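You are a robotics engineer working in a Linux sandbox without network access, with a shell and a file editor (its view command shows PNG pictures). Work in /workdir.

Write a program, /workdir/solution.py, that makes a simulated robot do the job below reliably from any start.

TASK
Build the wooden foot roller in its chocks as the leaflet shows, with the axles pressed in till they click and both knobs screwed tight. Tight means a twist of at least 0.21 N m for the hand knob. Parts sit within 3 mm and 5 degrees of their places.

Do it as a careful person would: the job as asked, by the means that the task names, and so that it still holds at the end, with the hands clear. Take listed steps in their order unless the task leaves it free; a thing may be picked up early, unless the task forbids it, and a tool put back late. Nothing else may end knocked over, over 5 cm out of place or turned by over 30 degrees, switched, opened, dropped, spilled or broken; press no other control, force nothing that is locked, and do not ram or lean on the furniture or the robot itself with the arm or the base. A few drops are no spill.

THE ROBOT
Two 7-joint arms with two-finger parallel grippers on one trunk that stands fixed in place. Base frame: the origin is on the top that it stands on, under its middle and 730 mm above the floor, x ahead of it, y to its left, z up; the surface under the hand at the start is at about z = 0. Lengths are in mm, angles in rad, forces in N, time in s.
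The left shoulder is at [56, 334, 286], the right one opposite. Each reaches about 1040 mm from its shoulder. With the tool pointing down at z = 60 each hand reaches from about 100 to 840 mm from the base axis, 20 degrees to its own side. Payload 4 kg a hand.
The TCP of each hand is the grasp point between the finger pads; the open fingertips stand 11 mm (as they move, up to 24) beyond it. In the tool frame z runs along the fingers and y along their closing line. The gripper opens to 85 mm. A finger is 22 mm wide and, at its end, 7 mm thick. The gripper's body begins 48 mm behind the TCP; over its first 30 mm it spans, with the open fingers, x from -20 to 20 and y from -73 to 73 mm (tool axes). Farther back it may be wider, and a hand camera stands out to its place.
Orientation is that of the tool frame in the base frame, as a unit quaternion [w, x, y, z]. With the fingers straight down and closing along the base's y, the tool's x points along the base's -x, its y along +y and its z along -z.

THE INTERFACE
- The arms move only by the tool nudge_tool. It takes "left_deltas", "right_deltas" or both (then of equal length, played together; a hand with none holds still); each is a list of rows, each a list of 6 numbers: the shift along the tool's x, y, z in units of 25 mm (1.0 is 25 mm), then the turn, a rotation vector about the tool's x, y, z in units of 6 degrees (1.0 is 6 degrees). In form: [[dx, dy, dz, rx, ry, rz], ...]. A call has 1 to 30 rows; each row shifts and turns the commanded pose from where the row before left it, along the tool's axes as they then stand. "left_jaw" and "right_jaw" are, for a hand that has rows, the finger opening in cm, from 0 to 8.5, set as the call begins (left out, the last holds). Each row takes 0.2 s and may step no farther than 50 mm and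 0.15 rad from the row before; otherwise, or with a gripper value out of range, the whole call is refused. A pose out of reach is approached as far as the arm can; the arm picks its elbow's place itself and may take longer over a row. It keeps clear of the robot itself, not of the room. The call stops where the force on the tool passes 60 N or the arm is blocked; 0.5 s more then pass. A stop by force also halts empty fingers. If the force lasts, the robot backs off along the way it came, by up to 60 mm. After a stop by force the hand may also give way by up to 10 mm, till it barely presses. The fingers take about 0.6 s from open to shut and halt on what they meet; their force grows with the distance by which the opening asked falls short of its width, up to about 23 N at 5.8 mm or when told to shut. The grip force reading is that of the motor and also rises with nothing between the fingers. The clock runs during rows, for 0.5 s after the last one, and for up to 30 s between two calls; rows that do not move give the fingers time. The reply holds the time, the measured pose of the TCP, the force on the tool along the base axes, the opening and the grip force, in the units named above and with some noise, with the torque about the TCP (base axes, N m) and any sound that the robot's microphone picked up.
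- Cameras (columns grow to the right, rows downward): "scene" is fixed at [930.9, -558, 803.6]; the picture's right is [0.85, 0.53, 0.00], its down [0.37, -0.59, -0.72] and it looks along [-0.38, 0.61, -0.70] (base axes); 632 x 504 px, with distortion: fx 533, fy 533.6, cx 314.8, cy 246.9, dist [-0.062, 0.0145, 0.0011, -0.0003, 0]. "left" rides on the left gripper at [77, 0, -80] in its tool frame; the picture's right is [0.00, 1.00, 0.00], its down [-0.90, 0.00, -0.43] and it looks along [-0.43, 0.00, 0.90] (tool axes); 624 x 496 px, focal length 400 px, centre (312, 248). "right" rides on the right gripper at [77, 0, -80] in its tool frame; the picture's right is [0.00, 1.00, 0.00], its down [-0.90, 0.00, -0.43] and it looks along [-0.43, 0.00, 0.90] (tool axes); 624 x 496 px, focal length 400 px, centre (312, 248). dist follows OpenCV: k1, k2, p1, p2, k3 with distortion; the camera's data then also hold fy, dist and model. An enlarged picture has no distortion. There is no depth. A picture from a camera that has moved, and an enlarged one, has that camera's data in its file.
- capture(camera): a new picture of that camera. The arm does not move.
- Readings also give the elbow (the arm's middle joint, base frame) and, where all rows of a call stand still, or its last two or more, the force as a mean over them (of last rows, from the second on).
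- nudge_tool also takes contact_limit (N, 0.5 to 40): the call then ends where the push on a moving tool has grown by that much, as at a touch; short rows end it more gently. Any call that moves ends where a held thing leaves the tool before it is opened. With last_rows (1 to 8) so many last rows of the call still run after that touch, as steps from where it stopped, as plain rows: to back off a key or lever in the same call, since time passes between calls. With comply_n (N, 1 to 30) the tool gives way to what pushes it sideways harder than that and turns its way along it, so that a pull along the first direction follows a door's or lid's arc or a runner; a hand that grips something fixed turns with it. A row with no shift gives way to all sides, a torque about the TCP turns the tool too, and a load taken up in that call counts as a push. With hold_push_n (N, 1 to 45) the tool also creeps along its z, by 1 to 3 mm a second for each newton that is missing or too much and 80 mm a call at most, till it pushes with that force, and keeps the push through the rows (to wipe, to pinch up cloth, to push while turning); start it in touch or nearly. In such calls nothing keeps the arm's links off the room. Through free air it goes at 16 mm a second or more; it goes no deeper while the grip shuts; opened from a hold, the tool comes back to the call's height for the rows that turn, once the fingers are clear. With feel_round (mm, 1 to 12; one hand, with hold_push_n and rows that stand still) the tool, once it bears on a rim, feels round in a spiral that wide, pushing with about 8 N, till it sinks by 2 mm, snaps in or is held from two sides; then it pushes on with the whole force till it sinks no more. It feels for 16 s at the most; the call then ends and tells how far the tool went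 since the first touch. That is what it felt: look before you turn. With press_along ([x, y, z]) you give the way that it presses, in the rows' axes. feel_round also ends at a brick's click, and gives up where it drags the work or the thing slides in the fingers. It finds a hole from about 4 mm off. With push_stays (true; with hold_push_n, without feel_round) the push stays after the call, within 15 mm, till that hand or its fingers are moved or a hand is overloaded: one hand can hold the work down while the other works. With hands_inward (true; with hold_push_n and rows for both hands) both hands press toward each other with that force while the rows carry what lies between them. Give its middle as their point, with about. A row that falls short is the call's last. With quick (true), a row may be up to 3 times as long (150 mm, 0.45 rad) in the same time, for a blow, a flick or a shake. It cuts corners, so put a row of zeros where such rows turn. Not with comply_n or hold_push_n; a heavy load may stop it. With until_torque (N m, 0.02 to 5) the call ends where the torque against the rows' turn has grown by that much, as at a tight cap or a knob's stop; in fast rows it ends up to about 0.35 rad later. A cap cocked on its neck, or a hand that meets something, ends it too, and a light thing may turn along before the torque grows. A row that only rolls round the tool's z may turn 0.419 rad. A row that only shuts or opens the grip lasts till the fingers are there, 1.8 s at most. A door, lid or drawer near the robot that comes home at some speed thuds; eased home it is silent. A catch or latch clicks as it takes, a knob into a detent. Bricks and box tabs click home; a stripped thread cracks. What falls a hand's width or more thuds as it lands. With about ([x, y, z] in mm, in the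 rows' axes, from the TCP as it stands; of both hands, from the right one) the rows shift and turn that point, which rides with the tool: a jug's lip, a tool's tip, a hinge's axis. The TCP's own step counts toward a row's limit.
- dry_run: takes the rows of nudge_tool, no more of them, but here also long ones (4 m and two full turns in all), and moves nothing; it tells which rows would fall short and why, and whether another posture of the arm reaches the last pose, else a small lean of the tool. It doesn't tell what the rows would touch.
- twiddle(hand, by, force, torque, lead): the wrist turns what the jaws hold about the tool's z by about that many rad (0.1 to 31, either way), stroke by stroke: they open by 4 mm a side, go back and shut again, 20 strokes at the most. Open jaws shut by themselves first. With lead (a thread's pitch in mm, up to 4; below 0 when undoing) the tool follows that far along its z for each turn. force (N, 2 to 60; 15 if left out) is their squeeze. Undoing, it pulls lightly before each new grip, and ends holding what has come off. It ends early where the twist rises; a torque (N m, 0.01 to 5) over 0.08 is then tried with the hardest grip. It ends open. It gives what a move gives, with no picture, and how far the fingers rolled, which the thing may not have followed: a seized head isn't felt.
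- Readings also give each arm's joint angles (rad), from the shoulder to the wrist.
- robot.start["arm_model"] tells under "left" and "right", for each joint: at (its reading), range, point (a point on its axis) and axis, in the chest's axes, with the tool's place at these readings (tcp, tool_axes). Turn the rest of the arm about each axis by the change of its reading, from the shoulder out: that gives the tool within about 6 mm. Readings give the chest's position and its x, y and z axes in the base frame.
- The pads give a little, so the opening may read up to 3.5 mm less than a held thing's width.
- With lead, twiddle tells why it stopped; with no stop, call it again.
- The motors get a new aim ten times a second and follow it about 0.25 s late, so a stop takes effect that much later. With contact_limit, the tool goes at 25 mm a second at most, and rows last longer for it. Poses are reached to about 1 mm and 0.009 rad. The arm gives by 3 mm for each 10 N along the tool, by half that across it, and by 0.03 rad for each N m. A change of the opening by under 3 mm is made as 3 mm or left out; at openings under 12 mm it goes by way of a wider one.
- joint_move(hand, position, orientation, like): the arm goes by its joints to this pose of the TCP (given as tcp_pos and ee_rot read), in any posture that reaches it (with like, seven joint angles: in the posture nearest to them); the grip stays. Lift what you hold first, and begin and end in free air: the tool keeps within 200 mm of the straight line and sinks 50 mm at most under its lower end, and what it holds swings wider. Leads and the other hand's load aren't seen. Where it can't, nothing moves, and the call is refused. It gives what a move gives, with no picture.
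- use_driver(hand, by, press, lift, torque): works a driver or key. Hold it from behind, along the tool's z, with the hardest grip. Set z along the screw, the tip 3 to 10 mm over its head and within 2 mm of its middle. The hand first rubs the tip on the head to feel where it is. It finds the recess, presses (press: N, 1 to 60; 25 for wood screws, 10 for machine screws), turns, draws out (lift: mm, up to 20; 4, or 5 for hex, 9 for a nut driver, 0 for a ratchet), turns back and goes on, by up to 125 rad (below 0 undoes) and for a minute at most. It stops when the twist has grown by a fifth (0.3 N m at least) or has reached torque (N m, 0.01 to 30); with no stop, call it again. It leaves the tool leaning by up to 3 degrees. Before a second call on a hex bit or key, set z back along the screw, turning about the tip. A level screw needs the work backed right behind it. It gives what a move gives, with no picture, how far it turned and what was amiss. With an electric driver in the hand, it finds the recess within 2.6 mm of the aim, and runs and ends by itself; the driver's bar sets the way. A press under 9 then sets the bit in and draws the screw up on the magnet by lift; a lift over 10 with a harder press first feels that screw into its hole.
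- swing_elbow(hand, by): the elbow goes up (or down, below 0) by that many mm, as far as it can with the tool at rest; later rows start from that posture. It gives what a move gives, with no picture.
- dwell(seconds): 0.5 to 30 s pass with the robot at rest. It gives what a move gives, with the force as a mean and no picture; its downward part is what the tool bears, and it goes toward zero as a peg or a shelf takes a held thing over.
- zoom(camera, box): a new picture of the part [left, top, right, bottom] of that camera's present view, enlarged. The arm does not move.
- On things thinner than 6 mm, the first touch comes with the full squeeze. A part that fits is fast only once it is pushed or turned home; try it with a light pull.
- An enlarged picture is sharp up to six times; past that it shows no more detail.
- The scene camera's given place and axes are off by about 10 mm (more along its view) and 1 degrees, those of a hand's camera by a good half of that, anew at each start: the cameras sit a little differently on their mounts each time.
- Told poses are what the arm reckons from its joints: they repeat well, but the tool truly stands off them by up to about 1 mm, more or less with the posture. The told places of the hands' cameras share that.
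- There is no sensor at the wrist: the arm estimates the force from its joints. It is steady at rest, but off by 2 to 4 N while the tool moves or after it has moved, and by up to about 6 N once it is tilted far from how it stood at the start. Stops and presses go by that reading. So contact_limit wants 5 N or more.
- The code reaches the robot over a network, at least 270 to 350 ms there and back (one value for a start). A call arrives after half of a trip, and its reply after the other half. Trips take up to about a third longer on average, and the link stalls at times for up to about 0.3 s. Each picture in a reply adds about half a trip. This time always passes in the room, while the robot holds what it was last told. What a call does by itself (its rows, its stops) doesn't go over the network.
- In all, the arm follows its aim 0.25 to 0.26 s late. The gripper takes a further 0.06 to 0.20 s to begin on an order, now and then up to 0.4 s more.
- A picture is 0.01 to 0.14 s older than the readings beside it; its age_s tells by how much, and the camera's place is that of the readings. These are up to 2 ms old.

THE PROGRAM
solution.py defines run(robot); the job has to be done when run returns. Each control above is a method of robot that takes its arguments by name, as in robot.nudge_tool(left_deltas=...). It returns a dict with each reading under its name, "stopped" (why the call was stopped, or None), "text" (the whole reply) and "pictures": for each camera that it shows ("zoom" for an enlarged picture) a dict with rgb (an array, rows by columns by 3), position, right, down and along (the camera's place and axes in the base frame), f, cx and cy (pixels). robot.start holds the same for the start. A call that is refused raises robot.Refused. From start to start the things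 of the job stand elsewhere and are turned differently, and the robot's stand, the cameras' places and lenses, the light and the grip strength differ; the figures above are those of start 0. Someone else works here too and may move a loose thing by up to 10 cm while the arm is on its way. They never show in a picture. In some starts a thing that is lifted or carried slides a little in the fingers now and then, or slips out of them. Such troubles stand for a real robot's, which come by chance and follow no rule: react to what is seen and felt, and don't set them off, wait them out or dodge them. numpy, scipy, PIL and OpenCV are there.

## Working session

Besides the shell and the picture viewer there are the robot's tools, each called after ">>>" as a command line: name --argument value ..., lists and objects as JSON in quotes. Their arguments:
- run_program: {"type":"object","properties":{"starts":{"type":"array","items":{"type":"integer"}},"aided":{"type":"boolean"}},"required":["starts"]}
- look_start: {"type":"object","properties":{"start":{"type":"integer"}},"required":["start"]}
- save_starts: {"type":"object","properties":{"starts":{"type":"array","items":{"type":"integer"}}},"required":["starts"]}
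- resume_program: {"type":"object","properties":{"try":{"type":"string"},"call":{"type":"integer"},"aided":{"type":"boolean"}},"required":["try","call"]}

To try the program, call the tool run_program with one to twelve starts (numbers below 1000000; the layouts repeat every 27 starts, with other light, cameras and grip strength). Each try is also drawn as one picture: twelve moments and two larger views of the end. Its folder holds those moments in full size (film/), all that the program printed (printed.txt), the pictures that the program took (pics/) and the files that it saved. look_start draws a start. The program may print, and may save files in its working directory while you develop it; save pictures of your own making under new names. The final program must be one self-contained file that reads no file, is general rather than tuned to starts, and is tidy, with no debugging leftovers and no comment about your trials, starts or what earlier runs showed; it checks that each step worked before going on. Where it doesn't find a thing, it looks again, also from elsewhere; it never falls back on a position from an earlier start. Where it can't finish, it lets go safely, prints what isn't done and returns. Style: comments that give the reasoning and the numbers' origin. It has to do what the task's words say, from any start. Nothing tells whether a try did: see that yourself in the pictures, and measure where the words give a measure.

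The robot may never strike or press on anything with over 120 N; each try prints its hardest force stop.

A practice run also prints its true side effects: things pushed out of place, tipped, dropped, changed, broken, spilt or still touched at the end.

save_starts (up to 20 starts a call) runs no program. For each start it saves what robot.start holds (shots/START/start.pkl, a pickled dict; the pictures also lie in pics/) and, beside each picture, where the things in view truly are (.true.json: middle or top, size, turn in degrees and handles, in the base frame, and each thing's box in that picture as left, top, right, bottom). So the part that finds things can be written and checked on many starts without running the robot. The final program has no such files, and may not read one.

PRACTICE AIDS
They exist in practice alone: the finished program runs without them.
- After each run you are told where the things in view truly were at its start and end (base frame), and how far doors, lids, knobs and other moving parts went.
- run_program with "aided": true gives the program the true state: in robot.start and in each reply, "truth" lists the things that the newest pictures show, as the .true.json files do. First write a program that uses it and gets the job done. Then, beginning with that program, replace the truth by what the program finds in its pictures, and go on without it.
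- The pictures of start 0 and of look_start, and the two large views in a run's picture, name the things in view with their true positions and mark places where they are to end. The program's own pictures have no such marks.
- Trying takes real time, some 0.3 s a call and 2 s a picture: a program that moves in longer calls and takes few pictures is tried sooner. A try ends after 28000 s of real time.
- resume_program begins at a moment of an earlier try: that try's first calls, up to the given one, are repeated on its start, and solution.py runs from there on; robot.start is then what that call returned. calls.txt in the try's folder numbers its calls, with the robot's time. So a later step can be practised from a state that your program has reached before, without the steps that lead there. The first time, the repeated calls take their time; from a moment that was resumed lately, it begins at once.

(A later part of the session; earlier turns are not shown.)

```bash
cd /workdir && cat src/00_head.py src/30_arm.py
```

```text
"""Builds the wooden foot roller as its leaflet shows.

Lengths are in mm and angles in degrees, in the robot's base frame, unless a name or a comment says otherwise.
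"""
import collections
import functools
import itertools

import cv2
import numpy as np
from scipy import ndimage
from scipy.optimize import least_squares
from scipy.spatial.transform import Rotation

# ---------------------------------------------------------------------------
# The kit. Its sizes are measured from pictures; where things stand is found anew each time.
# ---------------------------------------------------------------------------

MAT_TOP = 12.0
MAT_SIZE = (856.0, 316.0)          # the chocks are screwed to the middle of the mat's board
CHOCKS_SIZE = (312.0, 74.0)
CHOCKS_TOP = 22.0
CHOCKS = (((0, -30), (312, 14)), ((-138, 0), (36, 74)), ((138, 0), (36, 74)))   # (along, ahead) and size: open in front
RAIL_SIZE = (284.0, 46.0)
RAIL_THICKNESS = 16.0
RAIL_TOP = MAT_TOP + RAIL_THICKNESS
PITCH = 40.0
AXLE_PLACES = (-80.0, -40.0, 0.0, 40.0, 80.0)
ROD_PLACE = 122.0
TOP_PLACES = (-ROD_PLACE,) + AXLE_PLACES + (ROD_PLACE,)
BASE_HOLE_RADIUS = 4.0
TOP_HOLE_RADIUS = 4.55
BORE_RADIUS = 4.3
ROD_TOP = 152.0
AXLE_TOP = 136.0                   # the same in the stand and, pressed home, in the rail
STAND_SIZE = (220.0, 37.0)
STAND_TOP = 36.0
STAND_HOLE_RADIUS = 4.4
STAND_PLACES = (-90.0, -45.0, 0.0, 45.0, 90.0)

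# The round parts, each with its radius and its length.
SIZES = {"ribbed": (16.0, 46.0), "studded": (16.0, 46.0), "waisted": (16.0, 46.0), "spacer": (10.0, 94.0),
         "knob": (16.0, 24.0), "axle": (4.0, 120.0)}
ONE_WAY_UP = ("knob", "axle")      # a knob's top is domed, an axle's tapered; the others fit either way
RIB_PITCH = 7.2

# The leaflet's steps 2 to 7. A slot is a kind of part, its place along the base rail and the height of its underside.
Slot = collections.namedtuple("Slot", "kind place bottom")
LOWER_ROLLERS = ("ribbed", "studded", "waisted", "studded", "ribbed")
UPPER_ROLLERS = ("studded", "ribbed", "waisted", "ribbed", "studded")
SPACER_TOP = RAIL_TOP + SIZES["spacer"][1]
STEPS = {
    "axles": [Slot("axle", place, AXLE_TOP - SIZES["axle"][1]) for place in AXLE_PLACES],
    "lower rollers": [Slot(kind, place, RAIL_TOP) for kind, place in zip(LOWER_ROLLERS, AXLE_PLACES)],
    "upper rollers": [Slot(kind, place, RAIL_TOP + SIZES[kind][1]) for kind, place in zip(UPPER_ROLLERS, AXLE_PLACES)],
    "spacers": [Slot("spacer", place, RAIL_TOP) for place in (-ROD_PLACE, ROD_PLACE)],
    "top rail": [Slot("rail", 0.0, SPACER_TOP)],
    "knobs": [Slot("knob", place, SPACER_TOP + RAIL_THICKNESS) for place in (-ROD_PLACE, ROD_PLACE)],
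}
KNOB_CUP = 6.7                     # how far a rod goes into a knob before their threads meet
THREAD_PITCH = 1.25                # M8

UP = np.array([0.0, 0.0, 1.0])
MAT_HUE = np.array([0.707, 1.0, 0.819])   # red, green and blue of the mat in a light in which the knobs look grey
GREEN = 0.17   # log(green / red) is about 0.33 on the mat, 0 on the knobs and under 0 on all else

# ---------------------------------------------------------------------------
# The hand, in its tool frame
# ---------------------------------------------------------------------------

CAMERA_POS = np.array([77.0, 0.0, -79.4])
CAMERA_AXES = Rotation.from_euler("zy", [90, -25.48], degrees=True).as_matrix()   # right, down, along
PALM = 48.0                        # how far behind the TCP the body begins
WRIST = 310.0                      # how far behind the TCP the wrist bends
GRIP_DEPTH = 16.0                  # how far beyond the TCP the pads take a part: 8 mm short of their ends
SLIDE = 24.0                       # how far a part is allowed to have slid down in the fingers

# A bore finds its rod from 1 mm off. If it misses, it is tapped on at these offsets along and across the pads: a
# hexagonal net of 1.5 mm, nearest first, and longer along the pads, where the fingers don't centre a part.
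TAPS = sorted(((1.5 * i + 0.75 * (j % 2), 1.3 * j) for i in range(-6, 7) for j in range(-3, 4)),
              key=lambda tap: np.hypot(tap[0] / 2, tap[1]))[:45]


def fingertip(gap):
    """How far the fingertips stand beyond the TCP: they swing on 57 mm links, from 11 mm when wide open."""
    return float(np.sqrt(57.15 ** 2 - (gap / 2 - 5.1) ** 2) - 32.2)


def finger_hulls(gap):
    """The corners of the fingers and their links, as four convex pieces."""
    g, tip = gap / 2, fingertip(gap)
    knuckle = 60 + 0.155 * gap
    finger = [(11, g, tip), (11, g + 7, tip), (11, g + 15, tip - 36), (11, g, tip - 38)]
    links = [(13, g, tip - 38), (13, g + 15, tip - 36), (14, g + 32, tip - 42), (16, knuckle, -78), (20, 8, -78),
             (20, g - 2, tip - 46)]
    return [np.array([(sx * x, sy * y, z) for x, y, z in piece for sx in (-1, 1)], float)
            for piece in (finger, links) for sy in (-1, 1)]




# ---------------------------------------------------------------------------
# The arms
# ---------------------------------------------------------------------------

class Trouble(Exception):
    """The job can't go on; the message says why."""


class Setback(Exception):
    """A step went wrong in a way that a look round and a new try may mend."""


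def tool_axes(yaw, tilt=0.0):
    """The tool's axes as columns. At yaw 0 the fingers close along y and the camera is on the robot's side.

    A tilt turns the tool about the fingers' closing line, the camera's side upward.
    """
    return Rotation.from_euler("ZY", [yaw, 180 + tilt], degrees=True).as_matrix()


class Load:
    """What a hand holds, with its middle and its axis in the tool frame, and the tilt at which it is to be set down."""

    def __init__(self, kind, middle, axis, tilt=0):
        self.kind, self.axis, self.tilt = kind, axis, tilt
        self.middle = np.multiply(middle, [1, 0, 1])   # the fingers centre it between them
        self.slide = 2 * SLIDE if kind == "axle" else SLIDE   # an axle is held twice as deep as the rest

    def resting(self, spot, yaw):
        """Its middle, its axis and the TCP when it rests on this spot."""
        radius, length = SIZES.get(self.kind, (0, RAIL_THICKNESS))
        rot = tool_axes(yaw, self.tilt)
        axis = rot @ self.axis
        middle = spot + UP * (abs(axis[2]) * length / 2 + level(axis) * radius)
        return middle, axis, middle - rot @ self.middle

    @property
    def hang(self):
        """How far it reaches under the TCP."""
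        return self.resting(np.zeros(3), 0)[2][2]


class Arm:
    """One arm with its hand and camera. It keeps track of the commanded pose, as rows are steps from it."""

    UPPER_ARM, FOREARM = 420.0, 315.0

    def __init__(self, robot, hand):
        self.robot, self.hand = robot, hand
        self.side = 1 if hand == "left" else -1
        self.reply = robot.start
        self.fix = np.zeros(6)       # the camera's mounting error
        self.gains = np.ones(3)      # what takes the colour cast out of its pictures
        self.offset = np.zeros(3)    # from the TCP's reading to the TCP that goes with the camera's told place
        self.rail = None             # the base rail as this arm measures it
        self.load = None
        self.clicks = 0              # how many it has heard
        self.shoulder = np.array(robot.start["chest position"]) + robot.start["arm_model"][hand]["point"][1]
        self.adopt()

    def read(self, name):
        return np.array(self.reply[f"{self.hand}_{name}"], float)

    @property
    def pos(self):
        return self.read("tcp_pos") + self.offset

    @property
    def rot(self):
        return Rotation.from_quat(np.roll(self.read("ee_rot"), -1)).as_matrix()

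    @property
    def gap(self):
        return float(self.read("finger_gap"))

    def said(self, words):
        return words in self.reply["text"]

    def call(self, control, **arguments):
        self.reply = getattr(self.robot, control)(**arguments)
        self.clicks += self.said("snap") or self.said("click")
        if self.said("left the tool"):
            self.load = None
            self.adopt()
            raise Setback(f"a part slipped out of the {self.hand} hand")

    def adopt(self, near_yaw=None):
        """Takes the measured pose for the commanded one, as after a stop or a control that moves by itself."""
        self.aim, self.aim_rot = self.pos, self.rot
        if near_yaw is None:   # the last joint is in the middle of its range at a yaw of about 150 to the arm's side
            near_yaw = self.side * (150 - np.degrees(self.read("joint angles")[6]))
        self.yaw = near_yaw + wrap(bearing(self.aim_rot[:, 1]) - 90 - near_yaw)
        self.tilt = float(np.degrees(np.arctan2(self.aim_rot[2, 0], -self.aim_rot[2, 2])))

    def wrist(self, pos, yaw, tilt):
        """The wrist's place for this pose, from the shoulder."""
        return pos - WRIST * tool_axes(yaw, tilt)[:, 2] - self.shoulder

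    def bounds(self, wrist):
        """How near to the shoulder and how far from it the wrist may be at its height, measured level.

        The elbow must stay a little bent, and the upper arm 30 mm short of upright: once it has tipped back, the arm
        swings its elbow low and inward to reach out again.
        """
        return (np.sqrt(max((self.FOREARM + 30) ** 2 - (wrist[2] - self.UPPER_ARM) ** 2, 0)),
                np.sqrt((self.UPPER_ARM + self.FOREARM - 7) ** 2 - wrist[2] ** 2))

    def reaches(self, pos, yaw=0.0, tilt=0.0):
        wrist = self.wrist(pos, yaw, tilt)
        near, far = self.bounds(wrist)
        return near < level(wrist) < far - 3 and np.linalg.norm(wrist) > 300   # the elbow folds no tighter

    def within_reach(self, pos, yaw, tilt):
        """The place itself or else the nearest one at its height that suits the arm. High waypoints are shifted so."""
        wrist = self.wrist(pos, yaw, tilt)
        return pos + (np.clip(level(wrist), *self.bounds(wrist)) / level(wrist) - 1) * at_height(wrist, 0)

    def rows(self, poses):
        """The rows that lead from the commanded pose through these (place, yaw, tilt)."""
        rows, pos, rot = [], self.aim, self.aim_rot
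        for place, yaw, tilt in poses:
            after = tool_axes(yaw, tilt)
            turn = Rotation.from_matrix(rot.T @ after).as_rotvec(degrees=True)
            rows.append(np.r_[rot.T @ (place - pos) / 25, turn / 6].tolist())
            pos, rot = place, after
        return rows

    def line(self, pos, yaw, tilt, step, turn):
        """Poses on the way from the commanded one to this one, about `step` mm and at most `turn` degrees apart."""
        start, end = np.r_[self.aim, self.yaw, self.tilt], np.r_[pos, yaw, tilt]
        least = int(np.ceil(max(1, np.linalg.norm(pos - self.aim) / step, np.linalg.norm((end - start)[3:]) / turn)))
        for count in range(least, 4 * least + 4):   # bending round what is out of reach lengthens the steps
            poses = [(self.within_reach(p[:3], p[3], p[4]), p[3], p[4]) for p in np.linspace(start, end, count + 1)[1:]]
            if np.linalg.norm(np.diff([self.aim] + [pose[0] for pose in poses], axis=0), axis=1).max() < step + 9:
                break
        return poses

    def can_take(self, pos, yaw, tilt):
        """Whether the joints allow this pose, coming down to it from above."""
        over = at_height(pos, 230)
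        poses = self.line(over, yaw, 0, 150, 40) + [(self.within_reach(over, yaw, tilt), yaw, tilt), (pos, yaw, tilt)]
        return "every row is in reach" in self.robot.dry_run(**{f"{self.hand}_deltas": self.rows(poses)})["text"]

    def move(self, pos=None, yaw=None, tilt=None, jaw=None, step=40.0, rest=0, loaded=False, **options):
        """Goes in a straight line, `step` mm a row, and rests for some rows. False if a contact limit ended it.

        A loaded arm gives way, so that its reading says nothing of the commanded pose.
        """
        pos = self.aim if pos is None else np.array(pos, float)
        yaw = self.yaw if yaw is None else yaw
        tilt = self.tilt if tilt is None else tilt
        length = np.linalg.norm(pos - self.aim)
        poses = self.line(pos, yaw, tilt, step, 7.5)   # a row may turn by 8.6 degrees
        rows = self.rows(poses) + [[0.0] * 6] * rest
        if jaw is not None:
            options[f"{self.hand}_jaw"] = jaw / 10
        for first in range(0, len(rows), 30):
            self.call("nudge_tool", **{f"{self.hand}_deltas": rows[first:first + 30]}, **options)
            if self.reply["stopped"]:
                self.adopt((self.yaw + yaw) / 2)
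                if self.said("as much as was asked"):
                    return False
                raise Setback(f"the {self.hand} arm was stopped")
        self.aim, self.aim_rot, self.yaw, self.tilt = poses[-1][0], tool_axes(yaw, tilt), yaw, tilt
        if not loaded:
            self.learn(0.3 if length < 30 else 0.1)
        return True

    def learn(self, share):
        """Puts a share of the miss down to the commanded pose; the rest is chance (0.35 mm, 2 after a long move)."""
        miss, twist = self.pos - self.aim, Rotation.from_matrix(self.rot @ self.aim_rot.T).as_rotvec()
        if np.linalg.norm(miss) > 12 or np.linalg.norm(twist) > 0.1:
            self.adopt(self.yaw)
            raise Setback(f"the {self.hand} arm fell short of a pose")
        self.aim = self.aim + share * miss
        self.aim_rot = Rotation.from_rotvec(share * twist).as_matrix() @ self.aim_rot

    def rise(self, z, **options):
        self.move(at_height(self.aim, z), **options)

    def travel_height(self, tilt=0.0):
        """The height at which the fingers, their load and a camera that is tilted down pass well over the rods."""
        camera = -(tool_axes(0, tilt) @ [95, 0, -78])[2]
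        return ROD_TOP + 25 + max(28, camera, self.load.hang + self.load.slide - 17 if self.load else 0)

    def travel(self, pos, yaw, tilt=0.0, jaw=None):
        """Goes up, across and down to a pose."""
        safe = self.travel_height(min(tilt, self.tilt))
        if self.aim[2] < safe - 3:
            self.rise(safe)
        over = at_height(pos, max(safe, pos[2]))
        if abs(yaw - self.yaw) > 20:   # a leaning hand that swings round would bend the wrist beyond its range
            if abs(self.tilt) > 16:
                self.move(tilt=0)
            if abs(tilt) > 16:
                self.move(over, yaw, 0, jaw)
        self.move(over, yaw, tilt, jaw, rest=int(safe <= pos[2]))
        if safe > pos[2]:
            self.move(pos, rest=1)

    def go_home(self):
        """Goes by its joints to a pose beside the table's middle, in a posture with the elbow up and the wrist free."""
        self.rise(max(self.aim[2], 400), loaded=True)
        turn = np.roll(Rotation.from_matrix(tool_axes(self.side * 90)).as_quat(), 1)
        try:
            self.call("joint_move", hand=self.hand, position=[380.0, self.side * 540.0, 400.0],
                      orientation=turn.tolist(), like=[-0.9, 0.3, -0.4, 1.5, 0.1, 1.4, 1.9])
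            self.adopt(self.side * 90)
        except self.robot.Refused:   # the joints found no way from here, so rows take it there as it is
            self.park()

    def park(self):
        """Makes way for the other arm."""
        place = np.array([380.0, self.side * 540.0, 340.0])
        if level(self.aim - place) > 10:
            self.travel(place, self.side * 90)

    def touches(self, pos, limit=7.0, speed=25):
        """Goes to a place at so many mm a second; True if it met something. The force reading wanders by 4 N."""
        return not self.move(pos, step=0.2 * speed, contact_limit=limit)

    def set_jaw(self, gap):
        self.move(jaw=gap, rest=3, loaded=True)

    def descend(self, pos):
        """Comes straight down to a grip, feeling its way. A first stop may be the force reading's wander."""
        self.move(at_height(pos, self.aim[2]))
        if self.touches(pos) and self.touches(pos) and self.pos[2] > pos[2] + 3:
            raise Setback("the hand met something on its way down to a part")

    def close_on(self, width):
        """Shuts the fingers and checks that something this wide is between them."""
        self.set_jaw(0)
        if not width - 5 < self.gap < width + 3:   # the pads give by up to 3.5 mm
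            found = self.gap
            self.set_jaw(min(max(width, found) + 16, 85))
            raise Setback(f"the fingers shut to {found:.0f} mm where {width:.0f} were expected")

    def release(self, jaw):
        self.set_jaw(jaw)
        self.load = None

    def look(self):
        picture = self.robot.capture(camera=self.hand)["pictures"][self.hand]
        return View(picture, self.pos, self.gap, self.fix, self.gains)

    def circle(self, views, rail):
        """Adds views of the base rail from all round and sets the camera by its holes. Gives the rail, or None."""
        for along, ahead, z, yaw in ((0, -20, 215, 25), (-20, 0, 230, 70), (40, 0, 240, 110), (0, 10, 215, 160),
                                     (40, 70, 270, 180)):
            self.fix, rail = adjust_camera(views, rail, self.fix)[:2]   # so that the next view's holes are told apart
            self.travel(rail.point(self.side * along, ahead, z), self.side * yaw)
            views.append(self.look())
        self.fix, rail, count, error = adjust_camera(views, rail, self.fix)
        return rail if count >= 4 and error < 0.6 else None

    def calibrate(self):
        """Finds the base rail; then the camera's mounting error from its holes, and the colour cast from the mat."""
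        for place in ([440, 0, 330], [440, -90, 360], [440, 90, 360], [400, 0, 400], [500, -150, 340], [500, 150, 340]):
            self.fix = np.zeros(6)
            self.travel(np.array(place, float), self.side * 20, jaw=85)
            views = [self.look()]
            rail = find_base_rail(views[0])
            rail = rail and self.circle(views, rail)
            if rail is not None:
                break
        else:
            raise Trouble("the base rail's holes are not to be seen")
        # The camera's told place is off the TCP's reading by its mount, which turns with it, and by a level offset.
        terms = np.concatenate([np.c_[np.eye(3, 2), view.tool_rot] for view in views])
        spans = np.concatenate([view.told_pos - view.tool_pos for view in views])
        self.rail, self.offset = rail, at_height(np.linalg.lstsq(terms, spans, rcond=None)[0], 0)
        self.aim = self.aim + self.offset
        self.gains = white_balance(views, rail)
```

```bash
cd /workdir && sed -n 1,300p src/50_job.py
```

```text
# ---------------------------------------------------------------------------
# The job
# ---------------------------------------------------------------------------

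class Job:
    """What is known of the kit, and the steps that build it."""

    def __init__(self, robot):
        self.robot = robot
        self.arms = [Arm(robot, "left"), Arm(robot, "right")]
        self.arm = self.arms[0]      # the one at work; the other is parked
        self.open = [slot for slots in STEPS.values() for slot in slots]
        self.parts = []              # the loose round parts, with the axles in the stand
        self.stand = self.top = None
        self.emptied = set()         # the stand's holes that were seen empty
        self.failed = []             # (a part's middle, the yaw) of the grips that came to nothing

    @property
    def base(self):
        return self.arm.rail

    def run(self):
        for arm in self.arms:
            arm.go_home()
        for arm in self.arms:
            self.use(arm).calibrate()
        surveyed, detours = False, 0
        while self.open:
            slots = next(left for left in ([s for s in step if s in self.open] for step in STEPS.values()) if left)
            before = len(self.open)
            try:
                if not surveyed:
                    self.survey(detours)
                    surveyed = True
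                self.advance(slots)
            except Setback as setback:
                print(f"Setback: {setback}.")
                surveyed = False
                self.let_go()
            # Mending one drop may take six rounds that fit nothing: to make room, to shove, to shift and to turn it.
            detours = detours + 1 if len(self.open) == before else 0
            if detours >= 15:
                raise Trouble("fifteen tries in a row have fitted nothing")

    def use(self, arm):
        if arm is not self.arm:
            self.arm.park()
            self.arm = arm
        return arm

    def other(self, arm):
        return self.arms[arm is self.arms[0]]

    def let_go(self):
        """Frees both hands, setting down what they hold, and brings the arms back to their known posture."""
        for arm in sorted(self.arms, key=lambda arm: arm.load is not None):
            self.arm = arm
            for careful in (True, True, False):
                try:
                    if arm.load is not None and careful:
                        self.put_down([arm])
                    elif arm.load is not None:   # with no better place, it is lowered where it is
                        arm.touches(at_height(arm.aim, MAT_TOP))
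                    if arm.gap < 60:
                        arm.release(round(arm.gap) + 10)
                    arm.go_home()
                    break
                except (Setback, self.robot.Refused) as setback:
                    print(f"Setback: {setback}.")

    # ----- What stands where -----

    def ground(self):
        bars = [(Rail(self.base.point(*place, CHOCKS_TOP), self.base.angle), size) for place, size in CHOCKS]
        bars += [(self.base, RAIL_SIZE), (self.stand, STAND_SIZE), (self.top, RAIL_SIZE)]
        return Ground(self.base, [Block(place, size) for place, size in bars if place is not None])

    def round_things(self, but=None):
        """The rods, and the round parts both fitted and loose, as blocks."""
        fitted = [slot for slots in STEPS.values() for slot in slots if slot not in self.open and slot.kind != "rail"]
        parts = self.parts + [Part(slot.kind, self.base.point(slot.place, 0, slot.bottom + SIZES[slot.kind][1] / 2))
                              for slot in fitted]
        rods = [Block(Rail(self.base.point(place, 0, ROD_TOP), 0), radius=4) for place in (-ROD_PLACE, ROD_PLACE)]
        return rods + [Block.of(part) for part in parts if part is not but]

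    def blocks(self, but=None):
        """All that is known to stand on the mat."""
        return [bar for bar in self.ground().bars if bar.place is not but] + self.round_things(but)

    def missing(self):
        """How many parts of each kind are still needed and haven't been found."""
        found = [part.kind for part in self.parts] + ["rail"] * (self.top is not None)
        return collections.Counter(slot.kind for slot in self.open) - collections.Counter(found)

    def survey(self, detours):
        """Looks along the mat with both hands and, if parts are missing then, along both its edges too.

        After each setback it looks from other places than before.
        """
        views, shift = [], (0, -40, 25, -20)[detours % 4]
        for rows in ((0,), (-150, 170)):
            for arm in (self.arm, self.other(self.arm)):
                self.use(arm)
                for row, ahead in enumerate(rows):
                    # A view shows 290 mm of the mat's length, so that each part shows in two at least.
                    for along in (440, 330, 220, 110, 0)[::-1 if row else 1]:
                        place = arm.rail.point(arm.side * (along + shift), ahead + shift, 310)
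                        arm.travel(place, arm.side * 90, jaw=85)
                        views.append(arm.look())
            self.take_stock(views)
            if not self.missing():
                return
        for kind, count in self.missing().items():
            if kind in SIZES:
                doubted = [place for place, _ in self.failed]
                self.parts += lying_parts(views, self.ground(), kind, self.round_things(), count, doubted)

    def take_stock(self, views):
        if STEPS["top rail"][0] in self.open:
            self.top = find_bar(views, self.base, RAIL_SIZE, RAIL_TOP, [])
        loose_top = [(self.top, RAIL_SIZE)] if self.top else []
        self.stand = find_bar(views, self.base, STAND_SIZE, STAND_TOP, loose_top) or self.stand
        ground = self.ground()
        self.parts = upright_parts(views, ground, bores) + upright_parts(views, ground, black_spots, 7.0)
        if self.stand is not None and self.missing()["axle"]:
            for view in views:
                self.emptied.update(empty_holes(view, self.stand, STAND_PLACES))
            self.parts += [Part("axle", self.stand.point(place, 0, AXLE_TOP - SIZES["axle"][1] / 2))
                           for place in STAND_PLACES if place not in self.emptied]
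        if self.missing()["axle"]:   # a dropped one may land on its flat end and stay standing
            axles = upright_parts(views, Ground(self.base, []), axle_tops, least=3)
            self.parts += [axle for axle in axles if self.stand_place(axle) is None][:self.missing()["axle"]]

    # ----- Choosing a grip -----

    def yaw_at_rail(self, arm, rail):
        """The fingers close across the rail, where no neighbour stands."""
        return rail.angle - 90 + arm.side * 90

    def fitters(self, slot):
        """The arms that reach over this slot with the part in the hand."""
        z = {"axle": 125, "spacer": 270}.get(slot.kind, 205)
        return [arm for arm in self.arms if arm.reaches(arm.rail.point(slot.place, 0, z))]

    def ranked(self, grips):
        """Those of some grips on one part that are in reach and leave the hand room, best first."""
        good, ground, blocks = [], self.ground(), grips and self.blocks(but=grips[0].part)
        for grip in grips:
            arm, pos = grip.arm, grip.place(ground)
            if pos is not None and arm.reaches(pos + 50 * UP, grip.yaw, grip.tilt):
                grip.cost = crowding(self.base, blocks, pos, grip.yaw, grip.tilt, grip.jaw) + 20 * (arm is not self.arm)
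                grip.cost += grip.flaw + 0.03 * abs(grip.yaw - arm.side * 90)
                grip.cost += 0.1 * (abs(grip.tilt) + abs(grip.tilt + grip.turn))
                if np.isfinite(grip.cost):
                    grip.cost += 15 * hidden(blocks, grip.part.top, pos, grip.yaw, grip.tilt)
                    grip.cost += 25 * sum(level(middle - grip.part.middle) < 12 and abs(wrap(yaw - grip.yaw)) < 35
                                          for middle, yaw in self.failed)
                    good.append(grip)
        return sorted(good, key=lambda grip: grip.cost)

    def choose(self, slots):
        """The best (grip, slot) by which one arm takes an upright part straight to its place, or None."""
        options = []
        for part, arm in itertools.product(self.parts, self.arms):
            places = [slot for slot in slots if slot.kind == part.kind and arm in self.fitters(slot)]
            if places and part.upright:
                along = self.base.local(part.middle)[0]
                for grip, slot in itertools.product(self.ranked(upright_grips(arm, part, [0]))[:1], places):
                    # Each side has the parts for its own half; those near the middle, in reach of both arms, go last.
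                    cost = grip.cost + 100 * (along * slot.place < 0) - 0.03 * arm.side * (along + slot.place)
                    options.append((cost, grip, slot))
        return min(options, key=lambda option: option[0])[1:] if options else None

    def righting_grips(self, part):
        """The grips that bring a part a step nearer to standing where it can be taken, best first."""
        if part.upright:
            tilts = (0, 15, -15, 27, -27, 38)
            return self.ranked([grip for arm in self.arms for grip in upright_grips(arm, part, tilts)])
        if part.lying and not self.ground().is_flat_under(part):   # how steeply it leans isn't known
            return []
        if part.kind == "axle":   # near its flat end, so that the other hand has room on its top
            return self.ranked([grip for arm in self.arms for grip in pinches(arm, part, [0]) if grip.along <= -40])
        return self.ranked([grip for arm in self.arms for grip in turning_grips(arm, part)])

    def shifting_grips(self, part):
        """The grips by which a lying part can be lifted as it is, to be laid flat elsewhere, best first."""
        tilts = (0, 20, -20) if part.kind == "axle" else (0, 15, -15, 27, -27, 38)
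        return self.ranked([grip for arm in self.arms for grip in pinches(arm, part, tilts)]) if part.lying else []

    # ----- Taking and setting down -----

    def sight(self, part):
        """Measures a part anew from where the hand is, as somebody may have moved it."""
        view, place = self.arm.look(), self.stand_place(part)
        if part.kind == "knob":
            seen = sight_knob(view, self.ground(), part)
        elif part.lying:
            seen = sight_lying(view, self.ground(), part, self.round_things(but=part))[1]
        elif place is not None:
            self.emptied.update(empty_holes(view, self.stand, [place]))
            stand = None if place in self.emptied else refine_bar([view], self.stand, STAND_SIZE)
            seen = stand and Part("axle", stand.point(place, 0, part.middle[2]))
        else:
            seen = sight_upright(view, part)
        if seen is None:
            raise Setback(f"the {part.kind} part is not where it was seen")
        part.middle, part.axis = seen.middle, seen.axis

    def stand_place(self, part):
        """The place along the stand of the hole in which an axle stands; None for any other part."""
        places = STAND_PLACES if self.stand is not None and part.kind == "axle" and part.upright else ()
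        return next((place for place in places if level(self.stand.point(place) - part.middle) < 12), None)

    def take(self, grip):
        """Takes a part and lifts it. False if a close look shows that it rests otherwise than the grip was made for."""
        arm, part, ground, planned = self.use(grip.arm), grip.part, self.ground(), grip.part.axis
        by_outline, place = part.lying or part.kind == "knob", self.stand_place(part)
        self.failed.append((part.middle, grip.yaw))
        if by_outline:   # which is plainest from straight above; a tilt brings that well into the picture
            arm.travel(part.middle + 275 * UP - tool_axes(arm.side * 90, 15) @ CAMERA_POS, arm.side * 90, 15, 85)
        else:
            arm.travel(grip.place(ground) + UP * (110 if part.kind == "axle" else 90), grip.yaw, grip.tilt, grip.jaw)
        self.sight(part)
        if part.lying:
            grip.yaw += wrap(bearing(part.axis) - bearing(planned))
        if part.axis @ planned < 0.9 or not self.ranked([grip]):
            return False
        if by_outline:
            arm.travel(grip.place(ground) + 140 * UP, grip.yaw, grip.tilt, grip.jaw)
        arm.descend(grip.place(ground) - grip.sink * UP)
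        arm.close_on(grip.width)
        self.failed.pop()
        self.parts.remove(part)
        taken_at, rot = arm.pos, tool_axes(grip.yaw, grip.tilt)
        axis = part.axis if part.kind in ONE_WAY_UP or not grip.turn else unit(grip.yaw) * np.sign(grip.tilt)
        arm.load = Load(part.kind, (part.middle - taken_at) @ rot, axis @ rot, grip.tilt + grip.turn)
        arm.rise(arm.aim[2] + 25, step=8)
        arm.rise(arm.travel_height(), rest=1)
        if place is not None:   # the hole that an axle leaves tells best where it stood
            self.emptied.add(place)
            for hole in holes_near(arm.look(), self.stand, [place], STAND_HOLE_RADIUS).values():
                arm.load.middle[0] = at_height(hole - taken_at, 0) @ rot[:, 0]
        return True

    def free_spots(self, takers):
        """Places on the mat with room round them that the working arm and one of these reach, best first."""
        spots = mat_grid(self.base, MAT_TOP, 25.0).reshape(-1, 3)
        spots = spots[self.base.covers(spots, MAT_SIZE, -45)]
        room = np.min([block.beside(spots) for block in self.blocks()], 0)
        cost = 0.1 * np.linalg.norm(spots - self.arm.aim, axis=1) - np.minimum(room, 90)
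        return [spots[i] for i in np.argsort(cost) if room[i] > 35 and self.arm.reaches(at_height(spots[i], 200))
                and any(arm.reaches(at_height(spots[i], 200)) for arm in takers)]

    def resting_places(self, takers):
        """The ways to set the working hand's load down, as (the part as it then rests, TCP, yaw), best first."""
        arm, load, blocks, ground, ways = self.arm, self.arm.load, self.blocks(), self.ground(), []
        for rank, spot in enumerate(self.free_spots(takers)[:60:3]):
            for yaw in arm.side * np.arange(30.0, 271, 20):
                middle, axis, pos = load.resting(spot, yaw)
                part = Part(load.kind, middle, axis)
                cost = crowding(self.base, blocks, pos, yaw, load.tilt, arm.gap + 16) + rank + 0.03 * abs(yaw - arm.yaw)
                if not part.upright:   # laid along the mat, it suits the leaning hands best
                    room = min(block.beside(part.spine()).min() for block in blocks) - part.radius
                    cost += 30 * abs(axis[0]) if room > 15 and ground.height(part.spine()).min() > 0 else np.inf
                if np.isfinite(cost) and arm.reaches(pos + 150 * UP, yaw, load.tilt):
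                    ways.append((cost, part, pos, yaw))
        return [way[1:] for way in sorted(ways, key=lambda way: way[0])]

    def put_down(self, takers):
        """Sets the working hand's load down on a free spot where one of these arms can take it again."""
        arm, load, part = self.arm, self.arm.load, None
        if load.kind == "rail":   # back where it came from
            yaw = self.yaw_at_rail(arm, self.top)
            pos = load.resting(at_height(self.top.middle, MAT_TOP), yaw)[2]
        else:
            if load.kind == "axle" and abs(load.axis[2]) > 0.5:   # it can't stand on the mat, so it is laid over
                load.tilt = 45
            for part, pos, yaw in self.resting_places(takers)[:60]:
                if arm.can_take(pos, yaw, load.tilt) and (not part.lying or self.righting_grips(part)):
                    break
            else:
                raise Setback(f"there is no free spot for the {load.kind} part")
        arm.travel(pos + 30 * UP, yaw, load.tilt)
        arm.touches(pos - 10 * UP)
        arm.release(round(arm.gap) + 16)
        self.parts += [part] if part else []
        arm.rise(arm.aim[2] + 50, step=15)

    def hand_over(self):
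        """Passes an axle that was pinched as it lay to the other hand, which takes it by its top as from the stand.

        Both hands lean outward by 45 degrees and so stand at right angles; the taker's camera is underneath.
        """
        giver, taker, load = self.arm, self.other(self.arm), self.arm.load
        half, depth = SIZES["axle"][1] / 2, PALM - 3
        yaw, tilt = (90, 45) if load.axis[0] > 0 else (270, -45)
        giver.travel(giver.rail.point(giver.side * 30, -60, 330), giver.side * yaw, tilt)
        top = giver.pos + giver.rot @ (load.middle + half * load.axis)
```

```bash
cd /workdir && sed -n 301,600p src/50_job.py
```

```text
        top = taker.rail.point(*giver.rail.local(top), top[2])   # each arm has its own measure of the rail
        way = tool_axes(taker.side * 270, -45)[:, 2]
        taker.travel(top - 50 * way, taker.side * 270, -45, 24)
        taker.touches(top + depth * way)
        taker.close_on(2 * SIZES["axle"][0])
        taker.load, giver.load = Load("axle", [0, 0, half - depth], -UP), None
        giver.set_jaw(30)
        giver.move(giver.aim - 80 * giver.aim_rot[:, 2], loaded=True)
        self.use(taker)

    def lanes(self, part):
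        """The pushes, as (length, direction), after which a hemmed-in part could be taken, shortest first.

        A long part slides along itself; a short one is pushed along the base rail, which is what hems it in.
        """
        ground, lanes = self.ground(), []
        line = part.axis if part.lying and part.length > 60 else unit(self.base.angle)
        walls = [block for block in self.blocks(but=part) if block.top > ground.height(part.middle)]
        stood = part.middle
        for way in (line, -line):
            for length in range(30, 241, 30):
                part.middle = stood + length * way
                front = part.middle + part.extent(way) * way
                if not self.base.covers(part.middle, MAT_SIZE) or min(wall.beside(front) for wall in walls) < 1:
                    break
                if self.shifting_grips(part) or self.righting_grips(part):
                    lanes.append((length + 15, way))
                    break
        part.middle = stood
        return sorted(lanes, key=lambda lane: lane[0])

    def shove(self, part):
        """Pushes a part clear with the shut fingers, if there is room for that; a new look round must follow."""
        blocks, floor = self.blocks(but=part), self.ground().height(part.middle)
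        pushes = itertools.product(self.lanes(part), (0, 10, -10), (0, -12, -24), self.arms)
        for (length, way), aside, tilt, arm in pushes:
            for yaw in yaws_at(arm, bearing(way) + 90, 180):
                rot = tool_axes(yaw, tilt)
                tip = part.middle - part.extent(way) * way - 18 * way + aside * np.cross(UP, way)
                start = at_height(tip, floor + 3.5 + 11 * abs(rot[2, 0])) - fingertip(0) * rot[:, 2]
                lane = [start + distance * way for distance in np.linspace(0, length + 10, 8)]
                if all(arm.reaches(pos + 50 * UP, yaw, tilt)
                       and np.isfinite(crowding(self.base, blocks, pos, yaw, tilt, 0)) for pos in lane):
                    self.use(arm).travel(start + 140 * UP, yaw, tilt, 0)
                    arm.descend(start - 2.5 * UP)
                    arm.touches(lane[-1] - 2.5 * UP, 15)
                    raise Setback(f"the {part.kind} part had to be pushed clear")

    def fetch(self, parts):
        """Does one step towards standing one of these parts where it can be taken well. False if there is no room."""
        for ways in (self.righting_grips, self.shifting_grips):
            grips = [grip for part in parts for grip in ways(part)[:20]]
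            for grip in sorted(grips, key=lambda grip: grip.cost + 0.2 * level(grip.part.middle - grip.arm.shoulder)):
                if self.use(grip.arm).can_take(grip.place(self.ground()), grip.yaw, grip.tilt):
                    slot = next(slot for slot in self.open if slot.kind == grip.part.kind)
                    if not self.take(grip):
                        return True
                    if slot.kind == "axle" and ways == self.righting_grips and not grip.tilt:
                        if grip.part.lying:
                            self.hand_over()
                        self.fit(slot)
                    else:
                        self.put_down(self.fitters(slot))
                    return True
        for part in parts:
            if part.lying or part.kind != "axle":
                self.shove(part)
        return False

    def grip_top_rail(self):
        """Closes a hand on the top rail as near its middle as there is room, and tells how far from there that is."""
        if self.top is None:
            raise Setback("the top rail is missing")
        arm = self.use(min(self.arms, key=lambda arm: level(self.top.middle - arm.shoulder) - 60 * (arm is self.arm)))
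        arm.travel(self.top.point(-arm.side * 30, 0, 260), self.yaw_at_rail(arm, self.top), jaw=85)
        top = find_top_rail(arm.look())
        if top is None:
            raise Setback("the top rail is not where it was seen")
        self.top, yaw, jaw = top, self.yaw_at_rail(arm, top), RAIL_SIZE[1] + 10
        blocks = self.blocks(but=top)
        # The fingertips end 4 mm over the mat. Beside the rollers there may be room for the hand at its ends only.
        ways = [(crowding(self.base, blocks, top.point(along, 0, RAIL_TOP + 9), yaw, 0, jaw) + 0.6 * abs(along), along)
                for along in range(-130, 131, 10)]
        cost, along = min(ways)
        if not np.isfinite(cost):
            raise Setback("there is no room to take the top rail")
        arm.travel(top.point(along, 0, 170), yaw, jaw=jaw)
        arm.descend(top.point(along, 0, RAIL_TOP + 9))
        holes = holes_near(arm.look(), top, TOP_PLACES, TOP_HOLE_RADIUS)
        if len(holes) < 2 or level(Rail.through(list(holes), list(holes.values())).point(along) - top.point(along)) > 4:
            raise Setback("the top rail is not where it was seen")
        self.top = Rail.through(list(holes), list(holes.values()))
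        arm.close_on(RAIL_SIZE[1])
        return along

    def draw_top_rail(self):
        """Draws the gripped top rail 25 mm farther from the base rail, and lets go of it."""
        away = 25 * np.sign(self.base.local(self.top.middle)[1]) * unit(self.base.angle - 90)
        self.arm.move(self.arm.aim + away, step=5, loaded=True)
        self.top = Rail(self.top.middle + away, self.top.angle)
        self.arm.set_jaw(RAIL_SIZE[1] + 10)

    def make_room(self, part, others):
        """Moves the top rail if it lies beside a hemmed-in part and has room, else the part's nearest neighbour."""
        if (STEPS["top rail"][0] in self.open and self.top and self.top.covers(part.middle, RAIL_SIZE, 45)
                and self.base.covers(self.top.middle, MAT_SIZE, -40)):
            self.grip_top_rail()
            self.draw_top_rail()
            raise Setback(f"the top rail had to be drawn clear of the {part.kind} part")
        others = sorted(others, key=lambda other: level(other.middle - part.middle))
        if not self.fetch([other for other in others[:1] if level(other.middle - part.middle) < 150]):
            raise Setback(f"there is no room to take the {part.kind} part")

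    # ----- Fitting -----

    def lower(self, place, rim, bottom):
        """Brings the load over a place on the base rail, past the height `rim`, till it is felt to rest at `bottom`."""
        arm, load, width = self.arm, self.arm.load, self.arm.gap
        yaw = self.yaw_at_rail(arm, arm.rail)
        target = load.resting(arm.rail.point(place, 0, bottom), yaw)[2]
        # A lower roller has to slide down the last 30 mm by itself, as the axle's top would meet the palm.
        short = max(0.0, rim + 4 - PALM - target[2])
        try:
            arm.travel(target + UP * (rim - bottom + load.slide + 8), yaw)
            return self.tap_home(target, rim - bottom, short if short > 8 else -12)
        except Setback:
            if arm.load is not None or level(arm.pos - target) > 6:
                raise
        # It slipped out right over its place and may have fallen home, so the fingers feel for it there.
        arm.set_jaw(round(width) + 16)
        arm.descend(target + (short - 2) * UP)
        arm.close_on(width)
        arm.load = load

    def tap_home(self, target, depth, end):
        """Taps till the load goes in by its depth, going no lower than `end` over the TCP's target.

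        Sliding it about would tilt it in the fingers. The touches on the rim tell how far it has slid down in them.
        """
        arm, load, clicks, margin = self.arm, self.arm.load, self.arm.clicks, min(SLIDE, depth / 2)
        rim, last, again = depth, None, None
        for along, across in TAPS[:1] + TAPS:
            spot = target + along * unit(arm.yaw) + across * unit(arm.yaw + 90) if again is None else again
            arm.move(at_height(spot, arm.aim[2]))
            touched = arm.touches(spot + end * UP, speed=25 if depth > 40 else 10)
            for _ in range(3):   # it may bind on the way, and goes on from where the stop has eased the hand to
                if touched and SLIDE < arm.pos[2] - target[2] < depth - 5:
                    touched = arm.touches(at_height(arm.aim, target[2] + end), 12)
            if not touched and end < 0:
                raise Setback(f"there is nothing for the {load.kind} part to rest on")
            height = arm.pos[2] - target[2]
            if not touched or arm.clicks > clicks or height < rim - depth + margin:
                return
            if load.kind == "axle" and last is None:   # the touch gave its tip's height, so one picture gives its place
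                arm.rise(arm.travel_height(), rest=1)
                tip = held_tip(arm.look(), target[2] + height - RAIL_TOP)
                target = target + (0 if tip is None else tip - load.middle[0]) * unit(arm.yaw)
            again = last if height > rim + depth - margin else None   # then the last tap was in after all
            rim, last = height if height > rim - 2.5 else rim, spot
            arm.rise(target[2] + rim + min(depth, 11) + 3)
        raise Setback(f"the {load.kind} part won't go on")

    def is_down(self, along, z):
        """Presses with the shut fingers on what has been fitted, twice if need be; True if it is at this height."""
        arm = self.arm
        seat = arm.rail.point(along, 0, z + fingertip(0))
        arm.travel(seat + 25 * UP, arm.yaw, jaw=0)
        for _ in range(2):
            if not arm.touches(seat - 14 * UP, 12):
                raise Setback("a part that was just fitted is not there")
            if arm.pos[2] < seat[2] + 2.5:
                return True
        return False

    def advance(self, slots):
        """Fits a part in one of these slots, or does what has to come first."""
        needed = [part for part in self.parts if any(slot.kind == part.kind for slot in self.open)]
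        # What has fallen on the rail or against the chocks would be hemmed in by the next parts.
        if self.fetch([part for part in needed if self.base.covers(part.middle, CHOCKS_SIZE, 18)]):
            return
        if slots[0].kind == "rail":
            return self.fit_top_rail(slots[0])
        choice, parts = self.choose(slots), [part for part in needed if any(slot.kind == part.kind for slot in slots)]
        if choice is not None:
            if self.take(choice[0]):
                self.fit(choice[1])
        elif not parts:
            self.emptied.clear()   # a dropped axle may have fallen back into the stand
            wanted = ", ".join(f"{count} {kind}" for kind, count in self.missing().items())
            raise Setback(f"parts are missing: {wanted}")
        elif not self.fetch(parts):
            self.make_room(parts[0], [part for part in needed if part not in parts])

    def fit(self, slot):
        if slot.kind == "axle":
            self.press_axle(slot)
        elif slot.kind == "knob":
            self.lower(slot.place, ROD_TOP, ROD_TOP - KNOB_CUP)
            self.screw_knob(slot)
        else:
            self.lower(slot.place, ROD_TOP if slot.kind == "spacer" else AXLE_TOP, slot.bottom)
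        self.arm.release(2 * SIZES[slot.kind][0] + 16)
        if slot.kind == "knob" and not self.is_down(slot.place, slot.bottom + SIZES["knob"][1]):
            raise Trouble("a knob has jammed on its thread")
        self.open.remove(slot)

    def press_axle(self, slot):
        """Presses in steps of some 7 N, with the palm once the pads slip, till it clicks.

        It clicks only if it stands straight. It can lean only along the pads, so the hand tries other places that way.
        """
        arm, before = self.arm, self.arm.clicks
        self.lower(slot.place, RAIL_TOP, slot.bottom + 1)
        over = arm.aim
        for aside in (0, 2.5, -2.5, 5, -5):
            arm.move(at_height(over + aside * unit(arm.yaw), arm.aim[2]), loaded=True)
            while arm.clicks == before and arm.read("ft_force")[2] < 44:
                arm.rise(arm.aim[2] - 4, loaded=True)
                if arm.pos[2] < AXLE_TOP - PALM - 4:
                    raise Setback("an axle has toppled in the fingers")
            arm.rise(arm.pos[2] + 1, loaded=True)
            if arm.clicks > before:
                return
        raise Setback("an axle won't click")

    def screw_knob(self, slot):
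        """Runs the knob down its thread, about six turns, and then measures how tight it is."""
        arm = self.arm
        over, yaw = arm.rail.point(slot.place), arm.yaw
        arm.load = None   # the rod holds it from here on
        for turn in range(6):   # a call makes some two and a half turns
            arm.call("twiddle", hand=arm.hand, by=25, lead=THREAD_PITCH, torque=0.35, force=15)
            tight = arm.said("rose to the torque")
            arm.adopt()
            arm.move(at_height(over, max(arm.aim[2], slot.bottom + SIZES["knob"][1] + 2)), yaw, 0, jaw=48, rest=1)
            # A weak grip slips before the torque is reached, and is allowed a smaller margin.
            if (tight or turn >= 4) and self.twist() > (0.28 if turn < 4 else 0.24):
                return
        raise Trouble("a knob won't come tight")

    def twist(self):
        """The twist (N m) that the knob bears: it is turned on with the hardest grip, up to 0.4 or till the pads slip.

        They bite best where they lie flat on the knob, so they go over a whole facet of 30 degrees. The twist is taken
        both from the torque reading and from how far the wrist gives. Each wanders by 0.1 N m from step to step, so
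        several steps are averaged, and the aim lies well over the 0.21 asked for.
        """
        arm, yaw = self.arm, self.arm.yaw

        def step():
            arm.move(yaw=arm.yaw - 1.5, rest=3, loaded=True)
            give = np.radians(wrap(bearing(arm.rot[:, 1]) - 90 - arm.yaw))
            return (arm.read("moment")[2] + give / 0.03) / 2   # the arm gives by 0.03 rad for each N m

        slack = np.mean([step() for _ in range(6)])
        arm.set_jaw(0)
        twists, greatest = [], 0.0
        while len(twists) < 22 and greatest < 0.4:
            twists.append(step() - slack)
            greatest = max(greatest, sum(twists[-3:]) / 3)
        arm.set_jaw(48)
        arm.move(yaw=yaw)
        return greatest

    def fit_top_rail(self, slot):
        if abs(self.grip_top_rail()) > 20:   # too far from its middle to lift it: it is drawn clear and taken anew
            return self.draw_top_rail()
        arm = self.arm
        arm.load = Load("rail", (self.top.middle - UP * RAIL_THICKNESS / 2 - arm.pos) @ tool_axes(arm.yaw), -UP)
        arm.rise(arm.aim[2] + 25, step=8)
        self.lower(slot.place, ROD_TOP, slot.bottom)
        arm.release(RAIL_SIZE[1] + 20)
        # It is pressed down between the axles: at its middle and, if it hangs on a rod, at both ends too.
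        top = slot.bottom + RAIL_THICKNESS
        if not any(self.is_down(along, top) and abs(along) < PITCH for along in (20, 100, -100, -20)):
            raise Trouble("the top rail won't go down")
        self.top = Rail(self.base.point(0, 0, top), self.base.angle)
        self.open.remove(slot)


def run(robot):
    job = Job(robot)
    try:
        job.run()
    except (Trouble, Setback, robot.Refused) as trouble:
        undone = [name for name, slots in STEPS.items() if any(slot in job.open for slot in slots)]
        print(f"Not finished, as {trouble}. Not done: {', '.join(undone)}.")
        job.let_go()
    else:
        job.arm.park()
        print("The foot roller is built.")
```

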